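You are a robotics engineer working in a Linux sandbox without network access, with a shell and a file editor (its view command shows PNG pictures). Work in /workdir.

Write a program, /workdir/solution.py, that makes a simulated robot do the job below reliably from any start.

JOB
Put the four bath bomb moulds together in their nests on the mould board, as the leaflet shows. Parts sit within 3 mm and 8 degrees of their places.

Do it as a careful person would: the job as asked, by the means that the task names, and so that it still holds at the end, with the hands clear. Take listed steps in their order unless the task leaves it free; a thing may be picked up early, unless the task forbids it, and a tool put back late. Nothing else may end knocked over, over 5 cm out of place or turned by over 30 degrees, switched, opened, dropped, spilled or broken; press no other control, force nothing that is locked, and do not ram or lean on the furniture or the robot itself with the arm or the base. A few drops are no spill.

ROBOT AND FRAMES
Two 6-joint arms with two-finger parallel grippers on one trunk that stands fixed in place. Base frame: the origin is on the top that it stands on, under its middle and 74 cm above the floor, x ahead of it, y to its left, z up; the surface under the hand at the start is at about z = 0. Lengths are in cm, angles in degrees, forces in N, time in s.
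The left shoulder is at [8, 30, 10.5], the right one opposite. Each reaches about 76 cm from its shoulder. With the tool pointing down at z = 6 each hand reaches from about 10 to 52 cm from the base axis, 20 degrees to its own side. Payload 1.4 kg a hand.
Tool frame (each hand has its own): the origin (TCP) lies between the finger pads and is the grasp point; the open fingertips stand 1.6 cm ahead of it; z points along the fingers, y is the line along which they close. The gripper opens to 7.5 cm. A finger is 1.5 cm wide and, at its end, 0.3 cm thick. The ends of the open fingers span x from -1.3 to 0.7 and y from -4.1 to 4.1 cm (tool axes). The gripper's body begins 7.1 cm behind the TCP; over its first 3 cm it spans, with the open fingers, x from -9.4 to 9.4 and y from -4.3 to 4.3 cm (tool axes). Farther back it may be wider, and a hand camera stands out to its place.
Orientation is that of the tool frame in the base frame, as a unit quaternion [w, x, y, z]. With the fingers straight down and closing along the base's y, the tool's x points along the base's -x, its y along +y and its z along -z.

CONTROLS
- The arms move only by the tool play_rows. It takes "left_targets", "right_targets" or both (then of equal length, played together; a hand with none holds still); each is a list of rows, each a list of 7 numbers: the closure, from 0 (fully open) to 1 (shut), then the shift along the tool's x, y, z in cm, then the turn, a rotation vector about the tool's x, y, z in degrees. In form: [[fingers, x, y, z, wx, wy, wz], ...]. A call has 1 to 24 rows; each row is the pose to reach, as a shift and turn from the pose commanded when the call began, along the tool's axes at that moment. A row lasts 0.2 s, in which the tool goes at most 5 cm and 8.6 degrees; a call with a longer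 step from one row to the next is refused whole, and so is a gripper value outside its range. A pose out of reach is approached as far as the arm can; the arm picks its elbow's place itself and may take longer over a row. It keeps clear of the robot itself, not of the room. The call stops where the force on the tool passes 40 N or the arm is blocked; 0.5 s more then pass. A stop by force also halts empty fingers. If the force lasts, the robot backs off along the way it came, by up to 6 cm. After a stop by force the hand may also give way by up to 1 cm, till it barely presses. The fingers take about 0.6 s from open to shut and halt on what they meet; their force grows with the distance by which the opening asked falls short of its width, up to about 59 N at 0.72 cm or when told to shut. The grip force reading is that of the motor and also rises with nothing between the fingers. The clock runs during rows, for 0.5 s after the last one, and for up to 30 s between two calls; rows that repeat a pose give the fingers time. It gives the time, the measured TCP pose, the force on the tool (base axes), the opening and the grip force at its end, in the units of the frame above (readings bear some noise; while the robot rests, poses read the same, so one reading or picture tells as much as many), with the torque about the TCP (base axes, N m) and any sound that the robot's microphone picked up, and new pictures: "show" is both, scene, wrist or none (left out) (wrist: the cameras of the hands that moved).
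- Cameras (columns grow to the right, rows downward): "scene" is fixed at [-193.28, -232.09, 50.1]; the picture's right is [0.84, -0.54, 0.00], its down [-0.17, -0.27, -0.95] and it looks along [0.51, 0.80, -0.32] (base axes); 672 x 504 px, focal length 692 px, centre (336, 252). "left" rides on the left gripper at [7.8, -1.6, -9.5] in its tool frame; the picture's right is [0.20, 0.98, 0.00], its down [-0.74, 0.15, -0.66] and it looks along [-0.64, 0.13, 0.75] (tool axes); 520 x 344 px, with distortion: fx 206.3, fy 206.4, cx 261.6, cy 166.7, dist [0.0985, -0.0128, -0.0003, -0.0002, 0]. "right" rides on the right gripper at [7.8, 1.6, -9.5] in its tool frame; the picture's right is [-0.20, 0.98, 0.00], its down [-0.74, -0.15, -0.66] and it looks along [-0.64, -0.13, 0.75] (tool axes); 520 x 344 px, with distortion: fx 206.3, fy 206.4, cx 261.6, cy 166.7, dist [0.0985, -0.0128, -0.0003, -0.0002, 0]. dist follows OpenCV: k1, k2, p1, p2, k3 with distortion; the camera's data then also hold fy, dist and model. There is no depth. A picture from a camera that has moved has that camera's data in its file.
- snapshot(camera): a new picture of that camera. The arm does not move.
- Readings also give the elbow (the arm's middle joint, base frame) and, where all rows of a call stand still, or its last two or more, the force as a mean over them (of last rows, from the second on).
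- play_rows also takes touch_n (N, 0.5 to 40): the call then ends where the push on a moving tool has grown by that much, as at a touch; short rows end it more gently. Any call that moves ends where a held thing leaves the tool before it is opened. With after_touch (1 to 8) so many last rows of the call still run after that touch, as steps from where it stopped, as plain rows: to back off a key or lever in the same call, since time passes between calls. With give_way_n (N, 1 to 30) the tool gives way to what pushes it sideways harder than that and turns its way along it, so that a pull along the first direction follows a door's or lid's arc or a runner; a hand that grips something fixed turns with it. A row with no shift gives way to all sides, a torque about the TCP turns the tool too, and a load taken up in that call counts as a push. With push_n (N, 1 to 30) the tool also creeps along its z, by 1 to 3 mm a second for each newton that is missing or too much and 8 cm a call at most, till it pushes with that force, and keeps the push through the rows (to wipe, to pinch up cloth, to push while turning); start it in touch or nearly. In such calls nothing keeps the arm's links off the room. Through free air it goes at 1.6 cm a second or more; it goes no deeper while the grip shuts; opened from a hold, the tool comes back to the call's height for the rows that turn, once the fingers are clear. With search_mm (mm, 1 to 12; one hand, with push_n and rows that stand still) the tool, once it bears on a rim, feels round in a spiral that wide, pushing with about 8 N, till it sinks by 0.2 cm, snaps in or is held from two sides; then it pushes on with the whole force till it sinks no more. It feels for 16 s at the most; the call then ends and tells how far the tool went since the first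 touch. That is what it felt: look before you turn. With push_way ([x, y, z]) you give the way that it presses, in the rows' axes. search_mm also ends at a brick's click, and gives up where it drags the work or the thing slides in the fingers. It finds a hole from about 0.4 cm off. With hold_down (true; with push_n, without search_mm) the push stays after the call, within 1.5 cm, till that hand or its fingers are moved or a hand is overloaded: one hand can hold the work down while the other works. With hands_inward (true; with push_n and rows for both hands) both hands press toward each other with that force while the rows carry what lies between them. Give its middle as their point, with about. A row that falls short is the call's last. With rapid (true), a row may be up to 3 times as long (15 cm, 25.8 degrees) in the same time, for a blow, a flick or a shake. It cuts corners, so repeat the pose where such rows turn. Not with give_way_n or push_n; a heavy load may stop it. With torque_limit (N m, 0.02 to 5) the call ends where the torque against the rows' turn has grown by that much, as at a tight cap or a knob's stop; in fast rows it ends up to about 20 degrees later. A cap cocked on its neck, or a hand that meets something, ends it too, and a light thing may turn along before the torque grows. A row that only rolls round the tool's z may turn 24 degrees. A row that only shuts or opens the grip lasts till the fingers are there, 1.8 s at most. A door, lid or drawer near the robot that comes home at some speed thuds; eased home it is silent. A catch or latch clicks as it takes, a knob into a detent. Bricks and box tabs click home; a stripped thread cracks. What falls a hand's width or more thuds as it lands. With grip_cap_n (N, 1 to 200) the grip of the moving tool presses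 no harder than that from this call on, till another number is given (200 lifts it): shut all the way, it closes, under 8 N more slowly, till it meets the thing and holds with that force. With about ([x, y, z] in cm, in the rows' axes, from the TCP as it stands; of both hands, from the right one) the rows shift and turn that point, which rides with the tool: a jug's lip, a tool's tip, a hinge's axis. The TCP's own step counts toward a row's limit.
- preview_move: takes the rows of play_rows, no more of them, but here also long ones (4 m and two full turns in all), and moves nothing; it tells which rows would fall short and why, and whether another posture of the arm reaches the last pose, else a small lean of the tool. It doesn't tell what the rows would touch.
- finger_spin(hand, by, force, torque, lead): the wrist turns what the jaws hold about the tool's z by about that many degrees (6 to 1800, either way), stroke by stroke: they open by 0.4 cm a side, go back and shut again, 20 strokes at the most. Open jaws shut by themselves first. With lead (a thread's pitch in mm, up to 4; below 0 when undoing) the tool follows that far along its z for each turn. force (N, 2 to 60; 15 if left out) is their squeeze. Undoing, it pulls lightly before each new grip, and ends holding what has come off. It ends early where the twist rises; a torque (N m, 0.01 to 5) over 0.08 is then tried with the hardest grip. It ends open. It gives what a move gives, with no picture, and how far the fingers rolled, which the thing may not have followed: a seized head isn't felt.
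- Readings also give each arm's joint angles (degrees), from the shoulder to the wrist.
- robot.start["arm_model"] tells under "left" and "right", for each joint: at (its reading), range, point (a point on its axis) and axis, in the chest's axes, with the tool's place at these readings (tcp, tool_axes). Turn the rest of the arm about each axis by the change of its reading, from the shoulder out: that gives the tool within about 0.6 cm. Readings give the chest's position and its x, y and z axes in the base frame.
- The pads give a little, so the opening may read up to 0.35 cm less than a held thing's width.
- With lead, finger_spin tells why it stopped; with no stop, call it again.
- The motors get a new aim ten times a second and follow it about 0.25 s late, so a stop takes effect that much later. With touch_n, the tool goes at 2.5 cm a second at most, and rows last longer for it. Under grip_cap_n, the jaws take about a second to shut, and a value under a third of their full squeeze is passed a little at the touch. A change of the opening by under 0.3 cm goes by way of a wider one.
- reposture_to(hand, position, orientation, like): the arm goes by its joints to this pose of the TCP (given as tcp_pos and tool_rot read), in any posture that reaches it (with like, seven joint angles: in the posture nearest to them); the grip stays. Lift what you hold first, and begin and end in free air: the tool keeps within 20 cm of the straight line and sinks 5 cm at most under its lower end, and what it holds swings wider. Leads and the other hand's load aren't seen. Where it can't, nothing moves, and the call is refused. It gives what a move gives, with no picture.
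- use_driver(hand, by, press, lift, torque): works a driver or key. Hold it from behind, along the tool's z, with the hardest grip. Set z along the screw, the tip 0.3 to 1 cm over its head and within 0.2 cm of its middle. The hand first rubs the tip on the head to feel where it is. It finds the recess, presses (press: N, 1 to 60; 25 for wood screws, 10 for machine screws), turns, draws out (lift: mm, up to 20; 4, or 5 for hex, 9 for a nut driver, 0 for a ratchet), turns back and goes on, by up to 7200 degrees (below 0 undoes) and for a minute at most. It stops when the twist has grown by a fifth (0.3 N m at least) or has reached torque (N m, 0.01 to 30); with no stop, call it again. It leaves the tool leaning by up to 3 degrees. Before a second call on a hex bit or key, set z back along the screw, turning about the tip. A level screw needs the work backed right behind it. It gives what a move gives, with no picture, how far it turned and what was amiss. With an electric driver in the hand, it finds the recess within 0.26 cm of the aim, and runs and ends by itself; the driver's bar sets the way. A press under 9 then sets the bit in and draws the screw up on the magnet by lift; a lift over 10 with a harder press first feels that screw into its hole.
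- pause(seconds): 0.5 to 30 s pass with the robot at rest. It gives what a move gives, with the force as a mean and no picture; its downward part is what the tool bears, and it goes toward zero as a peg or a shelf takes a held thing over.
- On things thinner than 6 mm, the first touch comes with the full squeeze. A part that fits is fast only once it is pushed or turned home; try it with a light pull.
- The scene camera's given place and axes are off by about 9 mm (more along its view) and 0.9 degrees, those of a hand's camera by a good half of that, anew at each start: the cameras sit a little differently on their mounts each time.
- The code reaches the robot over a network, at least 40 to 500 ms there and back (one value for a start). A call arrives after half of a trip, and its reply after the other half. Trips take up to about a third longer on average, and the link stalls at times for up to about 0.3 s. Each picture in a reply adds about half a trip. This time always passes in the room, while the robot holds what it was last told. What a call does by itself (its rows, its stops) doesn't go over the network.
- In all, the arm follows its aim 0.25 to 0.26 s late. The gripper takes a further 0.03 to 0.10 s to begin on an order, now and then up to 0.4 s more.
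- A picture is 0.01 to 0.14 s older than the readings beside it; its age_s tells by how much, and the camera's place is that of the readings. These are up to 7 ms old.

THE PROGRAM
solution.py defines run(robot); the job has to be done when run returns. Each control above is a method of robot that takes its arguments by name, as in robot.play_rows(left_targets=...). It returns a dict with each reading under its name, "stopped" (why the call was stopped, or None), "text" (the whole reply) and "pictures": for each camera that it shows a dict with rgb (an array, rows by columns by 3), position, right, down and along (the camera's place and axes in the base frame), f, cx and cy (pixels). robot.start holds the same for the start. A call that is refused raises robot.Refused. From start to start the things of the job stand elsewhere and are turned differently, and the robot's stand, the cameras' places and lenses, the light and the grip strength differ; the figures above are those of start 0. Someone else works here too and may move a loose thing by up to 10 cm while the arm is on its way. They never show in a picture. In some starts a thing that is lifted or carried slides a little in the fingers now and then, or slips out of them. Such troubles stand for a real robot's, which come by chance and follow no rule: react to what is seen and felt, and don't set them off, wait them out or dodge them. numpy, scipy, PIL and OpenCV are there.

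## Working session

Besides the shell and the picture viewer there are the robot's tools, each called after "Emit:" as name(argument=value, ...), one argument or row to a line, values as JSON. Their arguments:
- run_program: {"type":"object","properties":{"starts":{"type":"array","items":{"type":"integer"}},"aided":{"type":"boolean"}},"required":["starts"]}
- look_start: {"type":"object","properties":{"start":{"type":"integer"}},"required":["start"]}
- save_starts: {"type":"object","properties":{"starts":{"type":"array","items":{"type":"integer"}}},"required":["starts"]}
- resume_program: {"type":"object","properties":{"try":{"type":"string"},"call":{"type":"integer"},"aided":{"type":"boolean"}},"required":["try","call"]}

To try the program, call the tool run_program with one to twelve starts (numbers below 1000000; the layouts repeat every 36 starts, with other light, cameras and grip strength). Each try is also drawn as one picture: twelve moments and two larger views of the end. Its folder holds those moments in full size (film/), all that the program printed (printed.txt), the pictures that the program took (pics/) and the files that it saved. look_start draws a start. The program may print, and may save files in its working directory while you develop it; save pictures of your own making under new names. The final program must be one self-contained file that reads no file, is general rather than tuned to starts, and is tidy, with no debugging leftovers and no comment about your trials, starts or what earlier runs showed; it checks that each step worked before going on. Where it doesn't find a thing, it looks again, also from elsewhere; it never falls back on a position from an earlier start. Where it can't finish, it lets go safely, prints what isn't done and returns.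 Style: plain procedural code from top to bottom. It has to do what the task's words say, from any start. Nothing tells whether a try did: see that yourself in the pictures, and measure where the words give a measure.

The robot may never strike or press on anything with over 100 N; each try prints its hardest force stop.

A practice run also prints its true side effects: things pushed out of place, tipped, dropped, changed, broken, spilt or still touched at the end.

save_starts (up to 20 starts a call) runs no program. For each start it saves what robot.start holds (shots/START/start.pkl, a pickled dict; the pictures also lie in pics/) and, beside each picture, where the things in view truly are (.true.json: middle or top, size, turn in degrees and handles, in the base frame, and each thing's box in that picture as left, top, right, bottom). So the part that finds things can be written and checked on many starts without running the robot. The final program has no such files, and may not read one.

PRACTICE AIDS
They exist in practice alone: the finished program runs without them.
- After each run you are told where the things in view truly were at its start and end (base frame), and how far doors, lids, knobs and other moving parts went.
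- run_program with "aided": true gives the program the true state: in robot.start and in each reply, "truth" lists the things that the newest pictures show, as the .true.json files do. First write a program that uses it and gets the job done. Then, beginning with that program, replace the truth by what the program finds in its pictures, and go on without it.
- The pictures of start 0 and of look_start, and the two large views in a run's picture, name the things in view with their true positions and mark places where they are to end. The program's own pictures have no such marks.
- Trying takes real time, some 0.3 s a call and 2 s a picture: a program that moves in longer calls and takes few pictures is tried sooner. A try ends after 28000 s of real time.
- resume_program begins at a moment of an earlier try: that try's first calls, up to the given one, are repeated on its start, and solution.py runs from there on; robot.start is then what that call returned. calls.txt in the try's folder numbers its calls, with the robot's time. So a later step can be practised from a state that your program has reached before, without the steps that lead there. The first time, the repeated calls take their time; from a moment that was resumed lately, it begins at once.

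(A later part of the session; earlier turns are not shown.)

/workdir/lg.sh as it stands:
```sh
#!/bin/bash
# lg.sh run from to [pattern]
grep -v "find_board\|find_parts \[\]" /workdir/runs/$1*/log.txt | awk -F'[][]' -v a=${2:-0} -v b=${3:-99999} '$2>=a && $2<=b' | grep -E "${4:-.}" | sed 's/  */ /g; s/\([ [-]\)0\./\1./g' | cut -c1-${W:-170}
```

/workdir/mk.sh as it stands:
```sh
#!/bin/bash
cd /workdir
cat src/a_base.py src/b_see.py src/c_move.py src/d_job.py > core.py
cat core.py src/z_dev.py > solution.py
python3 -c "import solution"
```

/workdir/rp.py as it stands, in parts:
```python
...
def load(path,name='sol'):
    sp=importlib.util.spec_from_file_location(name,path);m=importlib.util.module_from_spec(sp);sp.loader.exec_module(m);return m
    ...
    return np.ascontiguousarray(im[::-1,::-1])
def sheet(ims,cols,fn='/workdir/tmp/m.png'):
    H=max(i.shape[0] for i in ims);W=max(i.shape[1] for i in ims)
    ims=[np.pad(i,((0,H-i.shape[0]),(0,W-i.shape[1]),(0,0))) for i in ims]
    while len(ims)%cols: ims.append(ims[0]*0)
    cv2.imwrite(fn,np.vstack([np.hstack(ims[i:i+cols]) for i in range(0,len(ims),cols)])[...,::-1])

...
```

View /workdir/runs/030_start150/film.png

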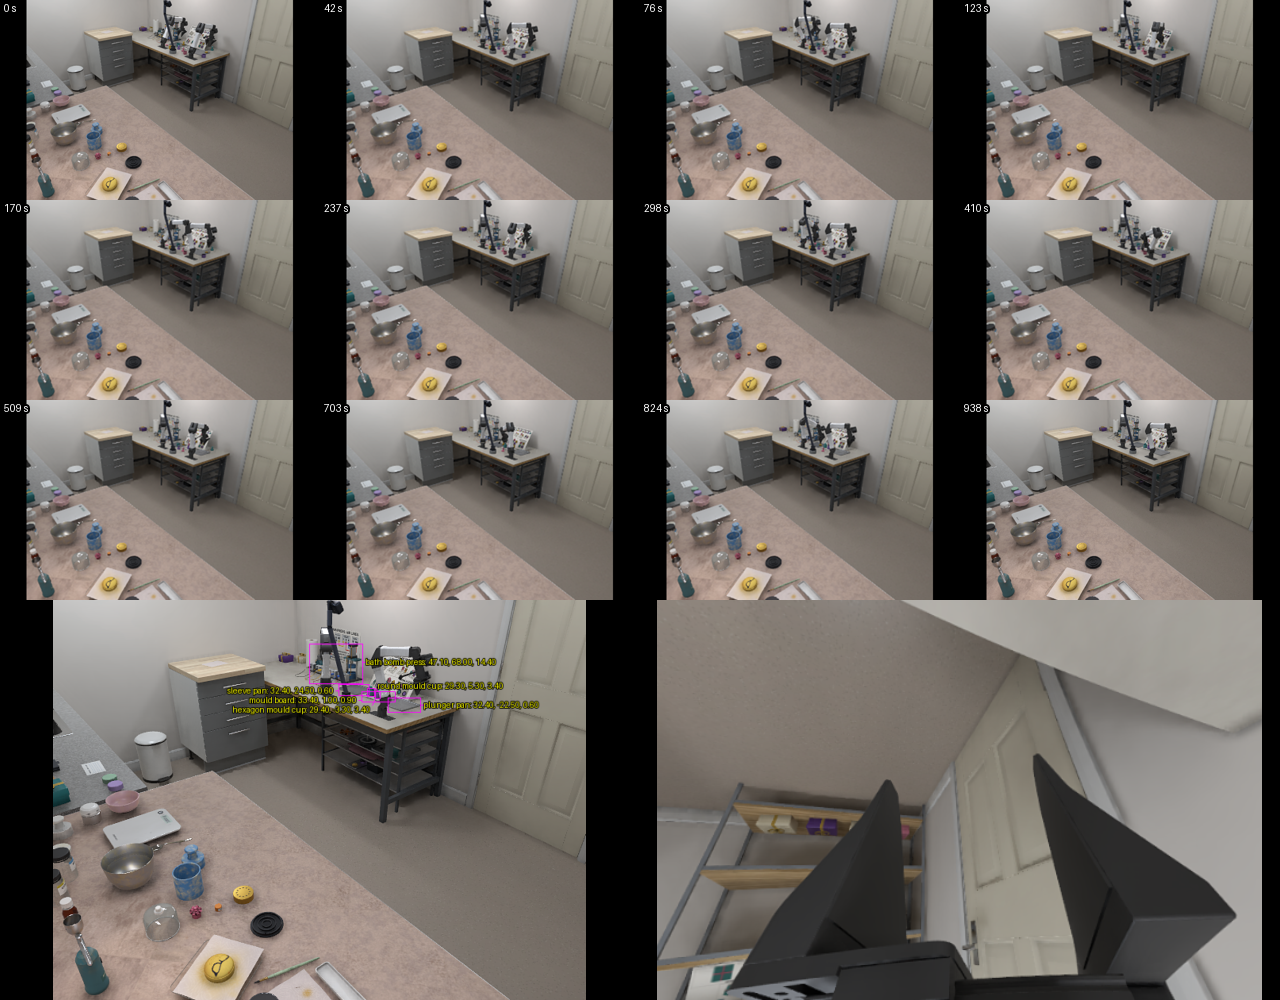

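```bash
cd /workdir && cat > tmp/ends.py <<'EOF'
import sys,glob,cv2,numpy as np,re
ims=[]
for d in sorted(glob.glob('/workdir/runs/'+sys.argv[1]+'_*'),key=lambda s:int(s.split('start')[1])):
    f=sorted(glob.glob(d+'/pics/*.png'),key=lambda s:int(s.split('/')[-1].split('_')[0]))[-int(sys.argv[2]) if len(sys.argv)>2 else -1]
    im=cv2.imread(f); hsv=cv2.cvtColor(cv2.GaussianBlur(im,(0,0),2),cv2.COLOR_BGR2HSV)
    m=((hsv[...,1]>90)&(hsv[...,2]>50)).astype(np.float32); m=cv2.blur(m,(90,90)); y,x=np.unravel_index(m.argmax(),m.shape)
    x=int(np.clip(x,110,410)); y=int(np.clip(y,95,249))
    im=cv2.resize(im[y-95:y+95,x-110:x+110],None,fx=1.6,fy=1.6,interpolation=cv2.INTER_CUBIC)
    cv2.putText(im,d.split('start')[1],(5,22),0,.7,(0,0,255),2); ims.append(im)
while len(ims)%4: ims.append(ims[0]*0)
cv2.imwrite('/workdir/tmp/m.png',np.vstack([np.hstack(ims[i:i+4]) for i in range(0,len(ims),4)]))
EOF
rm -f tmp/m.png; python3 tmp/ends.py 030
```

```text
(no output)
```

View /workdir/tmp/m.png

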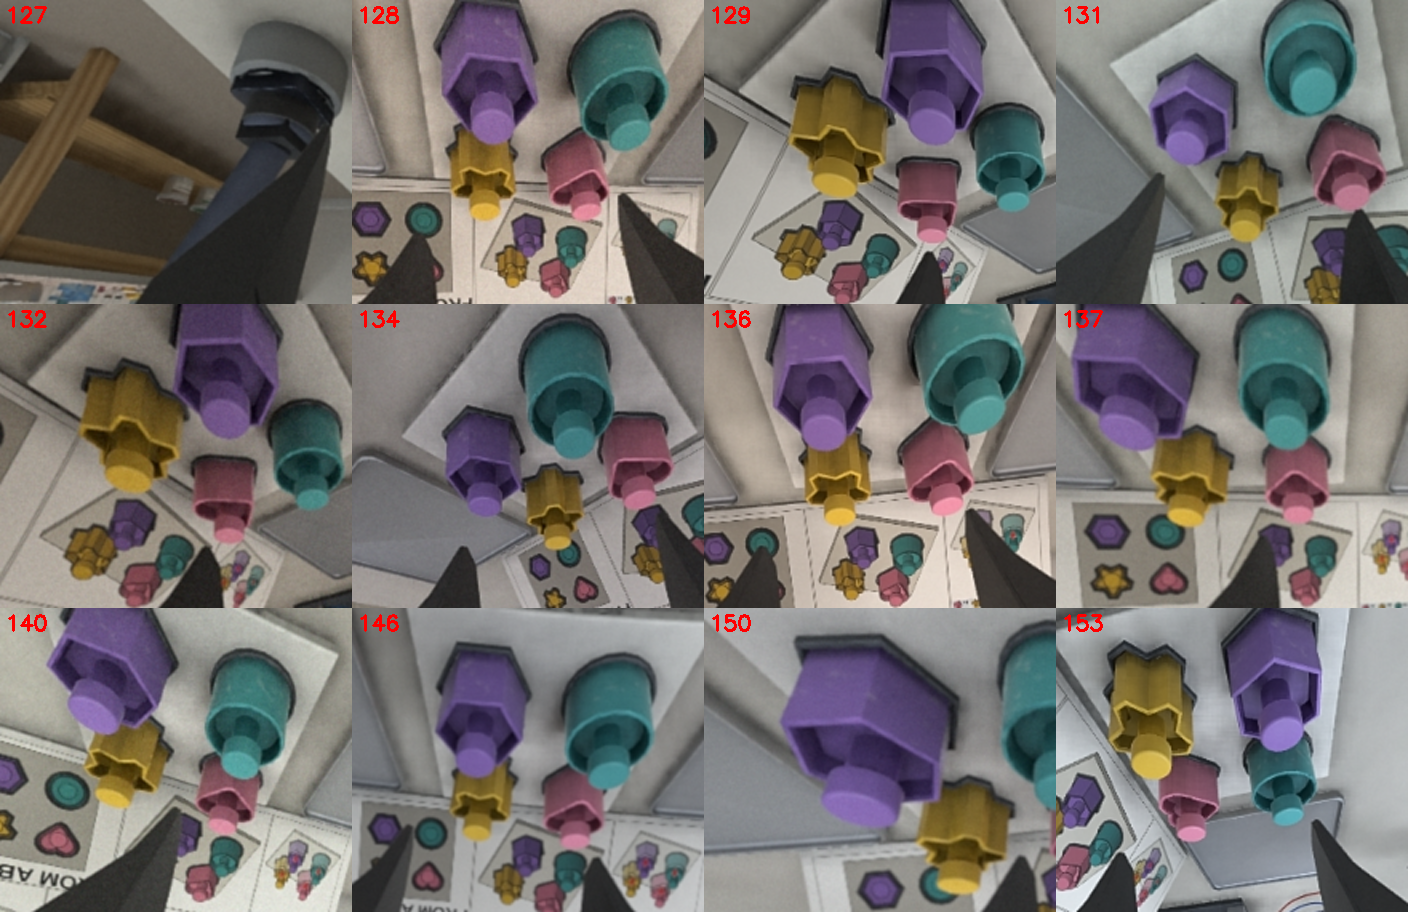

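```bash
cd /workdir && ls runs/030_start150/pics/*.png | sed 's/.*\///' | sort -n | tr '\n' ' ' | cut -c1-3000; echo; sed -n 1,5p runs/030_start150/calls.txt; cat runs/030_start150/printed.txt; ls runs/030_start127/pics/*.png | sort -t/ -k4 -n | tail -2
```

```text
000_left.png 000_right.png 000_scene.png 010_left.png 013_left.png 015_left.png 018_left.png 020_left.png 026_right.png 028_right.png 031_right.png 033_right.png 036_right.png 043_left.png 047_left.png 050_left.png 057_right.png 060_right.png 063_right.png 067_right.png 073_left.png 075_left.png 085_right.png 087_right.png 094_right.png 097_right.png 099_right.png 102_right.png 104_right.png 107_right.png 111_right.png 130_left.png 134_left.png 142_left.png 145_left.png 156_left.png 159_left.png 165_left.png 168_left.png 170_left.png 172_left.png 174_left.png 178_left.png 183_left.png 186_left.png 195_left.png 197_left.png 199_left.png 202_left.png 208_left.png 210_left.png 214_left.png 220_right.png 222_right.png 228_right.png 230_right.png 232_right.png 234_right.png 238_right.png 244_right.png 246_right.png 250_right.png 255_right.png 258_right.png 266_right.png 271_right.png 273_right.png 277_right.png 279_right.png 283_right.png 289_left.png 291_left.png 297_left.png 299_left.png 302_left.png 306_left.png 309_left.png 311_left.png 315_left.png 322_right.png 324_right.png 330_right.png 333_right.png 335_right.png 338_right.png 343_right.png 347_right.png 351_right.png 354_right.png 360_right.png 362_right.png 364_right.png 368_right.png 373_right.png 377_right.png 379_right.png 381_right.png 386_right.png 391_right.png 393_right.png 395_right.png 400_right.png 404_right.png 417_left.png 419_left.png 425_left.png 427_left.png 429_left.png 432_left.png 437_left.png 441_left.png 444_left.png 446_left.png 452_left.png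 454_left.png 456_left.png 459_left.png 464_left.png 468_left.png 475_right.png 477_right.png 483_right.png 485_right.png 487_right.png 491_right.png 497_right.png 501_right.png 504_right.png 

1 2.5 s play_rows
2 3.6 s reposture_to
3 7.0 s play_rows
4 9.6 s play_rows
5 10.6 s reposture_to
round plunger: the round plunger does not go down
round plunger: the round plunger does not go down
round plunger: the round plunger does not go down
All four moulds are put together.
runs/030_start127/pics/380_left.png
runs/030_start127/pics/383_left.png
```

```bash
cd /workdir && cat > tmp/sheet.py <<'EOF'
import sys,glob,cv2,numpy as np
ims=[]
for a in sys.argv[1:]:
    run,ks=a.split(':')
    for k in ks.split(','):
        f=glob.glob('/workdir/runs/%s*/pics/%03d_*.png'%(run,int(k)))[0]
        im=cv2.rotate(cv2.imread(f),cv2.ROTATE_180).copy(); cv2.putText(im,run[-3:]+':'+k,(5,22),0,.7,(0,0,255),2); ims.append(im)
while len(ims)%3: ims.append(ims[0]*0)
cv2.imwrite('/workdir/tmp/m.png',np.vstack([np.hstack(ims[i:i+3]) for i in range(0,len(ims),3)]))
EOF
rm -f tmp/m.png; python3 tmp/sheet.py 030_start150:324,330,338,343,354,373,377,400,404,504 030_start127:380,383
```

```text
(no output)
```

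View /workdir/tmp/m.png

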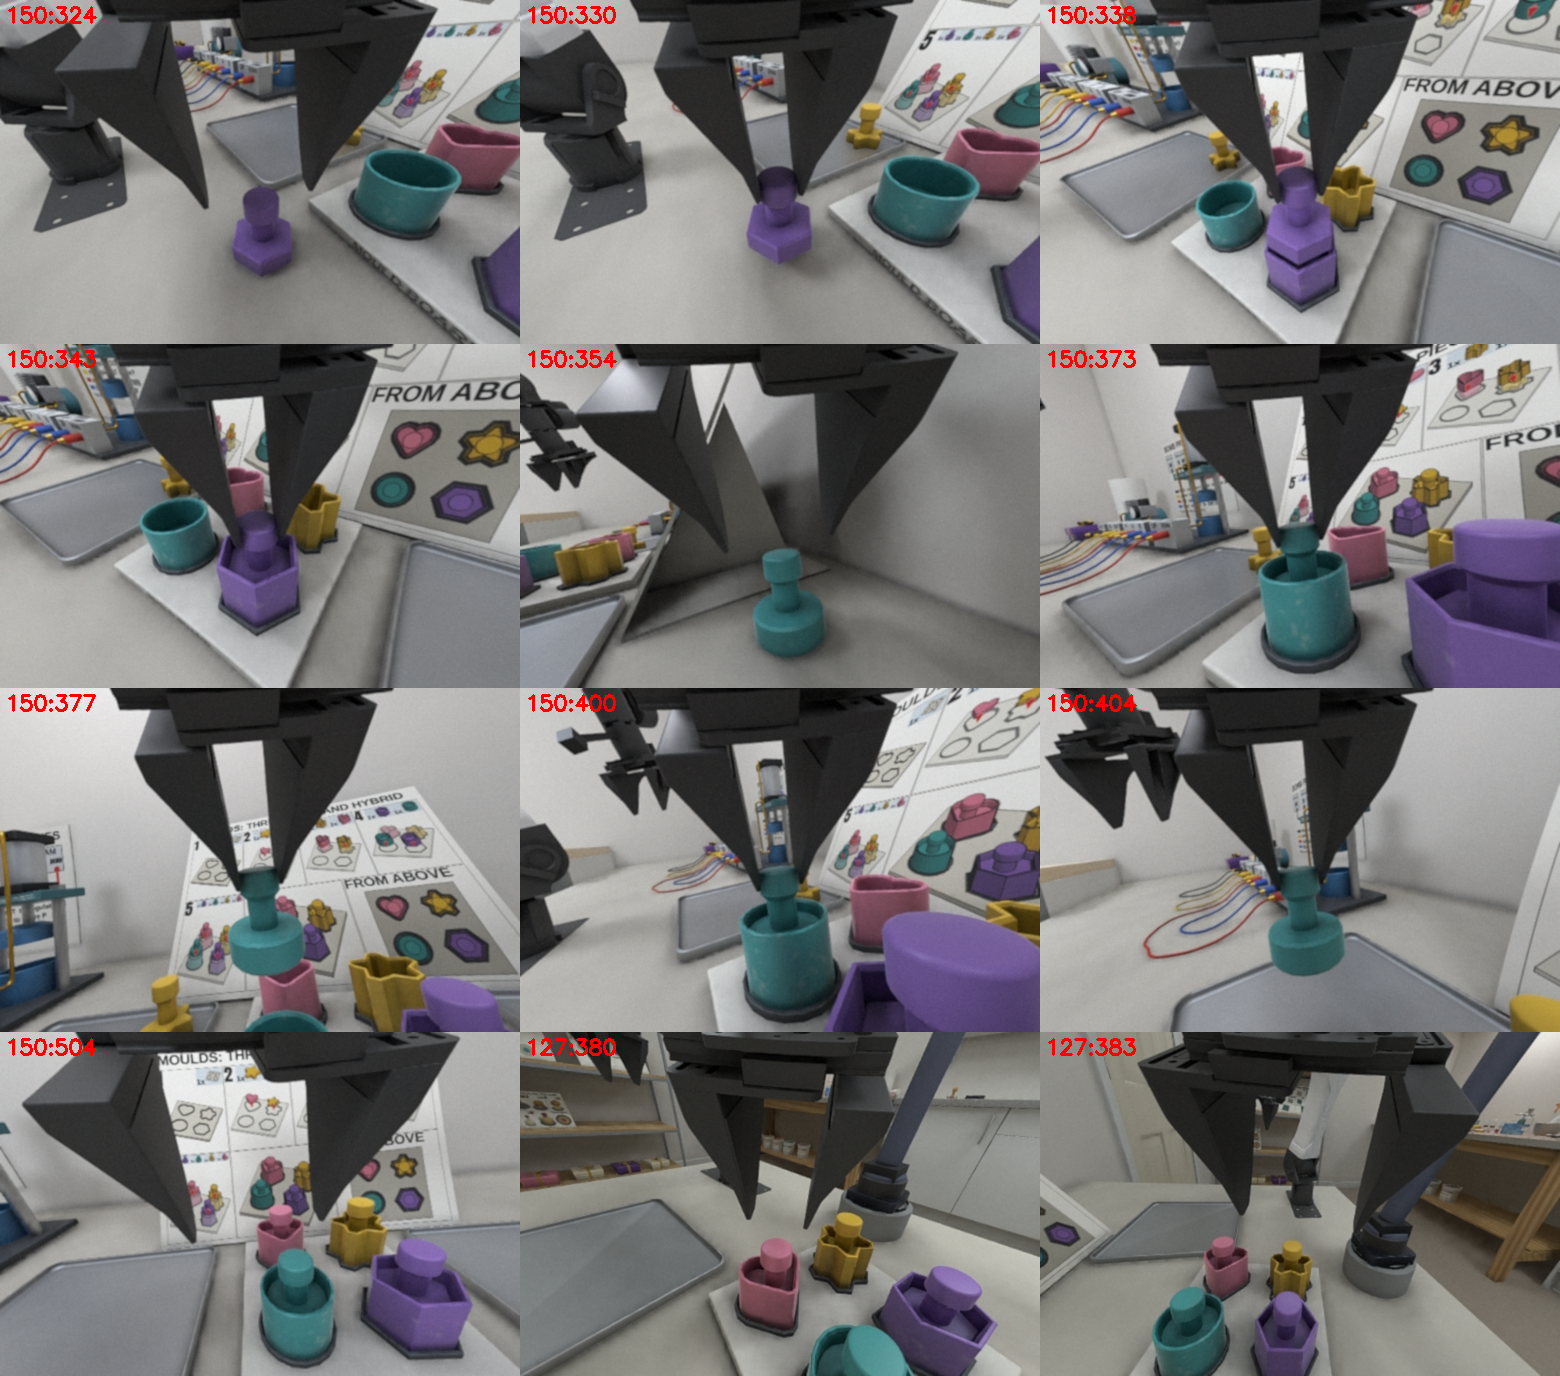

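```bash
cd /workdir && cp core.py tmp/core_v30.py && cp -r src tmp/src_v30 && sed -i 's/^DROPS, SEED, LATE, LIMIT = .*/DROPS, SEED, LATE, LIMIT = 0, 0, False, 800/' src/z_dev.py && ./mk.sh && tail -c 300 solution.py
```

```text
 h, arm in S.arms.items():
        say(h, np.degrees(S.state[arm.slot][:9]), S.state[arm.slot][9:12], np.degrees(S.state[arm.slot][12:15]))
    pickle.dump(dict(start=getattr(DEV, 'start', robot.start), calls=DEV.calls, shots=DEV.shots, parent=getattr(DEV, 'parent', None)), open('calls.pkl', 'wb'))
```

Emit:
run_program(
  starts=[150,134,153,140],
  aided=true,
)

```text
start 150: the program ran to its end; ended at 780 s after 378 calls; force stops 0; side effects: none; picture: runs/031_start150/film.png
truly, at the start (base frame, cm): mould board middle [33.4, 1.0, 0.9], turned -90.0 degrees; heart mould sleeve middle [9.8, -14.1, 2.2], turned -60.0 degrees; heart mould plunger middle [16.6, -4.0, 2.7], turned -8.0 degrees; star mould base middle [37.9, -29.4, 1.1], turned 126.0 degrees; star mould sleeve middle [10.2, 16.9, 2.2], turned 162.0 degrees; star mould plunger middle [38.1, 17.6, 3.1], turned -110.0 degrees; round mould cup middle [27.2, 18.2, 2.6], turned 7.0 degrees; round mould plunger middle [54.0, -26.2, 2.7], turned 92.0 degrees; hexagon mould cup middle [20.8, -39.4, 2.2], turned 7.0 degrees; hexagon mould plunger middle [18.7, 8.2, 2.7], turned -3.0 degrees; sleeve pan middle [32.4, 24.5, 0.6], turned -90.0 degrees; plunger pan middle [32.4, -22.5, 0.6], turned -90.0 degrees; red hose plug middle [37.2, 46.0, 4.5], turned -90.0 degrees; blue hose plug middle [37.2, 51.5, 4.5], turned -90.0 degrees; blue air hose middle [27.6, 55.5, 1.5]; mould leaflet middle [52.9, 1.0, 13.3], turned -90.0 degrees
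truly, at the end (base frame, cm): mould board middle [33.4, 1.0, 0.9], turned -90.0 degrees; heart mould base middle [37.6, 5.3, 1.9], turned -90.0 degrees; heart mould sleeve middle [37.5, 5.3, 3.4], turned -90.0 degrees; star mould sleeve middle [37.7, -3.4, 3.4], turned -162.0 degrees; star mould plunger middle [37.8, -3.5, 5.3], turned -162.0 degrees; round mould cup middle [29.4, 5.2, 3.4], turned -22.0 degrees; hexagon mould cup middle [29.4, -3.3, 3.4], turned 91.0 degrees; hexagon mould plunger middle [29.5, -3.3, 5.3], turned -29.0 degrees; sleeve pan middle [32.4, 24.5, 0.6], turned -90.0 degrees; bath bomb press middle [47.1, 68.0, 14.4], turned -90.0 degrees; plunger pan middle [32.4, -22.5, 0.6], turned -90.0 degrees
All four moulds are put together.

done 10 calls 378 real 1182 cpu 71

start 134: the program ran to its end; ended at 718 s after 401 calls; force stops 0; side effects: none; picture: runs/031_start134/film.png
truly, at the start (base frame, cm): mould board middle [32.6, -29.4, 0.9], turned -90.0 degrees; heart mould base middle [47.3, 1.3, 0.7], turned -128.0 degrees; heart mould sleeve middle [12.5, -43.0, 2.2], turned 42.0 degrees; heart mould plunger middle [52.4, -57.2, 2.7], turned 37.0 degrees; star mould base middle [37.5, -60.4, 1.1], turned 174.0 degrees; star mould sleeve middle [28.6, 10.2, 2.2], turned -2.0 degrees; star mould plunger middle [10.9, 1.0, 2.7], turned 9.0 degrees; round mould cup middle [8.6, -14.0, 2.2], turned -135.0 degrees; round mould plunger middle [17.9, -56.2, 2.7], turned -139.0 degrees; hexagon mould cup middle [21.9, -69.2, 2.2], turned -175.0 degrees; hexagon mould plunger middle [34.5, -10.7, 3.1], turned -91.0 degrees; blue hose plug middle [37.2, 29.5, 4.5], turned -90.0 degrees; red hose plug middle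 [37.2, 34.0, 4.5], turned -90.0 degrees; blue air hose middle [27.6, 25.5, 1.5]; mould leaflet middle [52.9, -29.0, 13.3], turned -90.0 degrees; blue hose plug middle [37.2, 21.5, 4.5], turned -90.0 degrees
truly, at the end (base frame, cm): mould board middle [32.6, -29.5, 0.9], turned -91.0 degrees; heart mould sleeve middle [36.9, -25.1, 3.4], turned -90.0 degrees; star mould base middle [36.9, -33.9, 1.9], turned -163.0 degrees; star mould sleeve middle [37.0, -33.7, 3.4], turned -91.0 degrees; round mould cup middle [28.6, -25.1, 3.4], turned -134.0 degrees; round mould plunger middle [28.6, -25.1, 5.3], turned -79.0 degrees; hexagon mould cup middle [28.6, -33.8, 3.4], turned -150.0 degrees; plunger pan middle [32.4, -52.5, 0.6], turned -90.0 degrees; bath bomb press middle [47.1, 38.0, 14.4], turned -90.0 degrees; mould leaflet middle [52.9, -29.0, 13.3], turned -90.0 degrees
heart sleeve: the right arm would come too near the robot's body
hexagon plunger: the right arm stopped: stopped in row 4 (right hand): the held thing left the tool; the commanded pose is now the measured one
All four moulds are put together.
[105] MOVED hexagon mould plunger [34.5, -10.7, 3.1] -91.0 -> [36.2, -5.2, 3.1] -95.0 0
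[285] STOPPED stopped in row 4 (right hand): the held thing left the tool; the commanded pose is now the measured one
done 10 calls 401 real 1137 cpu 78

start 153: the program ran to its end; ended at 643 s after 353 calls; force stops 0; side effects: none; picture: runs/031_start153/film.png
truly, at the start (base frame, cm): mould board middle [33.4, 1.0, 0.9], turned -90.0 degrees; heart mould base middle [15.0, 31.8, 0.7], turned -109.0 degrees; heart mould sleeve middle [26.7, -29.4, 2.6], turned -50.0 degrees; heart mould plunger middle [12.3, -11.5, 2.7], turned 15.0 degrees; star mould base middle [35.2, -22.9, 1.1], turned -33.0 degrees; star mould sleeve middle [51.7, 29.8, 2.2], turned 8.0 degrees; star mould plunger middle [31.6, 40.0, 2.7], turned -145.0 degrees; round mould cup middle [26.0, 32.2, 2.6], turned 10.0 degrees; round mould plunger middle [16.0, -3.3, 2.7], turned 117.0 degrees; hexagon mould cup middle [31.7, -41.4, 2.2], turned -5.0 degrees; hexagon mould plunger middle [35.7, 28.2, 3.1], turned 56.0 degrees; sleeve pan middle [32.4, 24.5, 0.6], turned -90.0 degrees; plunger pan middle [32.4, -22.5, 0.6], turned -90.0 degrees; red hose plug middle [37.2, 46.0, 4.5], turned -90.0 degrees; blue hose plug middle [37.2, 51.5, 4.5], turned -90.0 degrees; blue air hose middle [27.6, 55.5, 1.5]
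truly, at the end (base frame, cm): mould board middle [33.4, 1.0, 0.9], turned -90.0 degrees; heart mould base middle [37.6, 5.2, 1.9], turned -90.0 degrees; heart mould sleeve middle [37.6, 5.2, 3.4], turned -90.0 degrees; heart mould plunger middle [37.6, 5.3, 5.3], turned -90.0 degrees; star mould sleeve middle [37.7, -3.3, 3.4], turned -18.0 degrees; star mould plunger middle [37.6, -3.5, 5.3], turned 126.0 degrees; round mould cup middle [29.4, 5.3, 3.4], turned -78.0 degrees; round mould plunger middle [29.4, 5.3, 5.3], turned 148.0 degrees; hexagon mould cup middle [29.4, -3.3, 3.4], turned 30.0 degrees; hexagon mould plunger middle [29.4, -3.3, 5.3], turned 30.0 degrees; red air hose middle [24.1, 55.0, 1.1]; blue air hose middle [27.6, 55.5, 1.5]; red hose plug middle [37.2, 46.0, 4.5], turned -90.0 degrees; blue hose plug middle [37.2, 51.5, 4.5], turned -90.0 degrees; blue hose plug middle [37.2, 59.5, 4.5], turned -90.0 degrees; red hose plug middle [37.2, 64.0, 4.5], turned -90.0 degrees
All four moulds are put together.
[119] MOVED star mould sleeve [51.7, 29.8, 2.2] 8.0 -> [59.1, 29.0, 2.2] 9.0 0
done 10 calls 353 real 999 cpu 77

start 140: the program ran to its end; ended at 768 s after 368 calls; force stops 0; side effects: none; picture: runs/031_start140/film.png
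truly, at the start (base frame, cm): mould board middle [33.4, 11.0, 0.9], turned -90.0 degrees; heart mould base middle [35.7, 27.2, 1.1], turned -59.0 degrees; heart mould sleeve middle [48.7, -16.8, 2.2], turned 79.0 degrees; heart mould plunger middle [37.7, -9.5, 3.1], turned -140.0 degrees; star mould base middle [13.3, -12.5, 0.7], turned 2.0 degrees; star mould sleeve middle [28.1, 33.3, 2.6], turned -7.0 degrees; star mould plunger middle [16.1, 13.1, 2.7], turned 71.0 degrees; round mould cup middle [15.6, 29.2, 2.2], turned -111.0 degrees; round mould plunger middle [16.8, 3.7, 2.7], turned 151.0 degrees; hexagon mould cup middle [27.0, -17.6, 2.6], turned -10.0 degrees; hexagon mould plunger middle [24.9, 51.4, 2.7], turned 66.0 degrees; sleeve pan middle [32.4, 34.5, 0.6], turned -90.0 degrees; plunger pan middle [32.1, -16.3, 0.6], turned -90.0 degrees; mould leaflet middle [52.9, 11.0, 13.3], turned -90.0 degrees; red hose plug middle [37.2, 56.0, 4.5], turned -90.0 degrees; blue hose plug middle [37.2, 61.5, 4.5], turned -90.0 degrees
truly, at the end (base frame, cm): mould board middle [33.4, 11.0, 0.9], turned -90.0 degrees; heart mould sleeve middle [37.5, 15.4, 3.4], turned -90.0 degrees; heart mould plunger middle [37.6, 15.4, 5.3], turned -90.0 degrees; star mould sleeve middle [37.7, 6.9, 3.4], turned -18.0 degrees; star mould plunger middle [37.6, 6.8, 5.3], turned 54.0 degrees; round mould cup middle [29.4, 15.3, 3.4], turned -137.0 degrees; round mould plunger middle [29.4, 15.3, 5.3], turned -178.0 degrees; hexagon mould cup middle [29.4, 6.8, 3.4], turned -30.0 degrees; hexagon mould plunger middle [29.5, 6.8, 5.3], turned -30.0 degrees; red hose plug middle [37.2, 56.0, 4.5], turned -90.0 degrees; red air hose middle [24.1, 65.0, 1.1]; sleeve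 pan middle [32.4, 34.5, 0.6], turned -90.0 degrees; blue air hose middle [27.6, 65.5, 1.5]; blue hose plug middle [37.2, 61.5, 4.5], turned -90.0 degrees; blue hose plug middle [37.2, 69.5, 4.5], turned -90.0 degrees; red hose plug middle [37.2, 74.0, 4.5], turned -90.0 degrees
round cup: the left arm would come too near the robot's body
All four moulds are put together.
[238] MOVED round mould cup [15.6, 29.2, 2.2] -111.0 -> [15.5, 29.3, 2.7] -109.0 11
done 10 calls 368 real 1164 cpu 77
```

```bash
cd /workdir && for k in 368 373 386 400; do python3 -c "
import json;d=json.load(open('runs/030_start150/pics/${k}_right.json'));print($k,d['position'],d['along'])"; done; sed -n 318,375p runs/030_start150/calls.txt | tr '\n' ';'; W=200 ./lg.sh 031_start150 0 400 'PLAN|TROUBLE'; W=200 ./lg.sh 031_start140 225 262;  W=200 ./lg.sh 031_start134 0 420 'PLAN|TROUBLE|GUARD|STANCE'
```

```text
368 [19.89, -3.11, 13.73] [0.7876, 0.5915, -0.1729]
373 [19.75, -2.91, 10.52] [0.7932, 0.5839, -0.1729]
386 [17.26, 3.12, 10.61] [0.9798, 0.1151, -0.1637]
400 [24.75, -6.76, 11.1] [0.4053, 0.8933, -0.1939]
318 658.7 s play_rows;319 661.6 s play_rows;320 662.8 s play_rows;321 665.1 s play_rows;322 666.4 s play_rows;323 667.5 s play_rows;324 669.8 s play_rows;325 671.4 s play_rows;326 673.1 s play_rows;327 674.4 s play_rows;328 675.5 s play_rows;329 678.3 s play_rows;330 680.9 s play_rows;331 683.7 s play_rows;332 684.8 s play_rows;333 688.1 s play_rows;334 689.2 s play_rows;335 691.5 s play_rows;336 692.6 s play_rows;337 694.8 s play_rows;338 696.2 s play_rows;339 697.9 s play_rows;340 699.6 s play_rows;341 700.6 s play_rows;342 702.6 s play_rows;343 705.3 s play_rows;344 709.0 s play_rows;345 710.0 s play_rows;346 712.9 s play_rows;347 714.0 s play_rows;348 716.4 s play_rows;349 717.4 s play_rows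;350 719.8 s play_rows;351 721.5 s play_rows;352 723.2 s play_rows;353 724.9 s play_rows;354 726.0 s play_rows;355 727.9 s play_rows;356 730.3 s play_rows;357 737.0 s play_rows;358 738.2 s play_rows;359 741.3 s play_rows;360 742.6 s play_rows;361 744.3 s play_rows;362 745.6 s play_rows;363 746.9 s play_rows;364 748.0 s play_rows;365 750.9 s play_rows;366 758.5 s play_rows;367 763.3 s play_rows;368 764.8 s play_rows;369 768.9 s play_rows;370 770.0 s play_rows;371 772.6 s play_rows;372 773.6 s play_rows;373 775.8 s play_rows;374 778.3 s play_rows;375 779.4 s play_rows;[65] PLAN star base right cost .44 slack 0 polar [ 3.66 31.85 2.76 -38.56 21.02 -.01] theta 21 direct True
[101] PLAN heart base left cost 5.64 slack 0 polar [ 24.48 10.64 2.46 44.26 -20. -. ] theta 20 direct True
[131] PLAN star sleeve left cost .38 slack 0 polar [-74.71 13.71 3.96 39.92 13.98 .03] theta 14 direct True
[167] PLAN heart sleeve right cost 1.03 slack 0 polar [ 74.51 16.54 4.01 -41.94 21.06 .03] theta 21 direct True
[199] PLAN hexagon cup right cost .22 slack 0 polar [-30. 17.8 4.18 -21.77 13.92 .03] theta 14 direct True
[228] PLAN round cup left cost .22 slack 0 polar [-28.7 23.27 4.2 13.73 13.88 -.12] theta 14 direct True
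[257] PLAN hexagon plunger right cost .04 slack 0 polar [72.14 39.96 6.08 1.74 14.06 .02] theta 14 direct True
[283] PLAN round plunger right cost 1.78 slack 0 polar [ 5.18 48.6 5.91 69.87 35.02 -.07] theta 35 direct True
[312] PLAN star plunger left cost .12 slack 0 polar [-20.15 32.98 6.38 10.8 20.99 .07] theta 21 direct True
[344] PLAN heart plunger right cost .20 slack 0 polar [67.11 27.98 6.09 45.82 21.06 .05] theta 21 direct True
[225] find_parts [('rouc', array([14.75, 29.46, .29]), 'err [-.85 .26 .29 -. ]')] s0 rouc 94/97 | s10 rouc 94/97
[226] GUARD [4 5] 6
[226] TROUBLE Trouble("the left arm would come too near the robot's body") 4 ['assemble', 'advance', 'pick', 'creep']
[231] PLAN round cup left cost 4.07 slack 0 polar [-4.64 8.7 4.06 34.65 -.01 11.97] theta 12 direct True
[232] find_parts [('rouc', array([14.74, 29.49, .27]), 'err [-.86 .29 .27 -. ]')] s0 rouc 98/89 | s1 rouc 98/87
[235] obs err [-.86 .3 .27 -. ] s0 rouc 98/91
[238] MOVED round mould cup [15.6, 29.2, 2.2] -111.0 -> [15.5, 29.3, 2.7] -109.0 11
[242] load round cup w 5.32 s15 rouc 85/97 | s48 rouc 77/100
[245] obs err [ .02 -.05 .17 -. ] rel [-.37 .18 4.47 .87 .7 ] s7 board 103/100 heas 40/75 stas 36/94 hexc 83/89 rouc 77/96
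[246] carry h 1.66 miss [-.01 -.02 -.04] F [-.1, -.2, -.5] 
[247] obs err [-.04 -.08 .1 -. ] rel [-.03 -.05 1.6 .1 .74] s5 board 96/98 heas 52/75 hexc 83/92 rouc 77/94 | s5 board 96/97 heas 52/80 hexc 83/92 rouc 77/94
[249] carry h .77 miss [-.06 .01 -.03] F [-.1, -1.4, -1.3] 
[250] obs err [ .03 -.12 .04 -. ] rel [ .04 -.08 .74 .36 .52] s4 board 96/98 heas 39/79 hexc 72/93 rouc 77/93 | s4 board 95/98 heas 39/76 hexc 72/93 rouc 77/93
[251] carry h .01 miss [-. -.06 .06] F [-1.2, .3, .9] push
[252] obs err [ .03 -.1 .05 -. ] rel [ .04 -.06 .05 .21 .52] s3 board 97/97 hexc 65/98 rouc 77/93 | s3 board 97/97 hexc 65/96 rouc 77/93
[256] obs err [ .05 -.12 .1 -. ] rel [ .06 -.08 .1 .5 .52] s2 board 121/100 heas 79/83 hexc 83/89 rouc 74/94 | s1 board 121/100 heas 79/87 hexc 83/89 rouc 74/93
[256] SEATED round cup rel [ .06 -.08 .1 .5 .52]
[258] PLAN hexagon plunger left cost .09 slack 0 polar [51.49 27.7 6.19 .43 14.04 .05] theta 14 direct True
[259] find_parts [('hexp', array([23.41, 51.97, .22]), 'err [-1.49 .57 .22 .93]')] s2 hexp 136/91 | s6 hexp 136/91
[261] obs err [-1.48 .56 .24 .92] s1 hexp 137/93
[55] PLAN star base right cost .38 slack 0 polar [-41.66 43.06 2.84 -17.78 20.98 .02] theta 21 direct True
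[81] PLAN heart base right cost .83 slack 0 polar [ 38.01 51.25 2.56 -33.56 20.99 .01] theta 21 direct True
[106] PLAN star sleeve right cost .75 slack 0 polar [61.37 45.75 4.06 -8.7 27.98 .06] theta 28 direct True
[138] GUARD [19] 20
[139] GUARD [19] 20
[140] GUARD [20] 21
[141] GUARD [23] 24
[144] PLAN heart sleeve right cost 2.06 slack 0 polar [-58.74 14.23 4.07 -78.47 21.04 .02] theta 21 direct True
[149] GUARD [2 3 4 5 6] 7
[149] TROUBLE Trouble("the right arm would come too near the robot's body") 4 ['assemble', 'advance', 'pick', 'creep']
[152] GUARD [4] 5
[153] GUARD [5] 6
[154] GUARD [23] 24
[155] GUARD [23] 24
[156] GUARD [23] 24
[157] GUARD [7] 8
[158] GUARD [4] 5
[159] GUARD [5] 6
[160] GUARD [23] 24
[161] GUARD [23] 24
[162] GUARD [23] 24
[163] GUARD [23] 24
[164] GUARD [7] 8
[168] PLAN heart sleeve right cost 2.88 slack 0 polar [-59.58 13.92 4.01 53.67 6.98 -.07] theta 7 direct False
[191] PLAN heart sleeve right cost .37 slack 0 polar [-43.96 30.1 3.93 32.96 21. . ] theta 21 direct True
[217] PLAN hexagon cup right cost .09 slack 0 polar [-66.35 41.98 4.27 11.47 13.99 -.06] theta 14 direct True
[243] PLAN round cup right cost .35 slack 0 polar [ 82. 15.56 4.18 -37. 14.02 .01] theta 14 direct True
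[270] PLAN hexagon plunger right cost .05 slack 0 polar [34.97 34.55 6.51 10.34 14.03 .03] theta 14 direct True
[272] PLAN hexagon plunger right cost .08 slack 0 polar [40.38 39.19 6.41 15.55 14.01 .02] theta 14 direct True
[285] TROUBLE Trouble('the right arm stopped: stopped in row 4 (right hand): the held thing left the tool; the commanded pose is now the measured one') 9 ['assemble', 'advance', 'insert', 'lower_past'
[293] PLAN round plunger right cost .02 slack 0 polar [-63.45 28.43 6.2 3.47 14.02 -.13] theta 14 direct True
[320] PLAN star plunger right cost .35 slack 0 polar [ 81.73 31.21 6.19 -27.03 13.97 .06] theta 14 direct True
[352] PLAN heart plunger right cost 3.75 slack 0 polar [-29.05 53.39 6.04 35.44 28. .02] theta 28 direct False
[372] PLAN heart plunger right cost .22 slack 0 polar [-71.41 35.2 5.96 56.41 14. . ] theta 14 direct True
```

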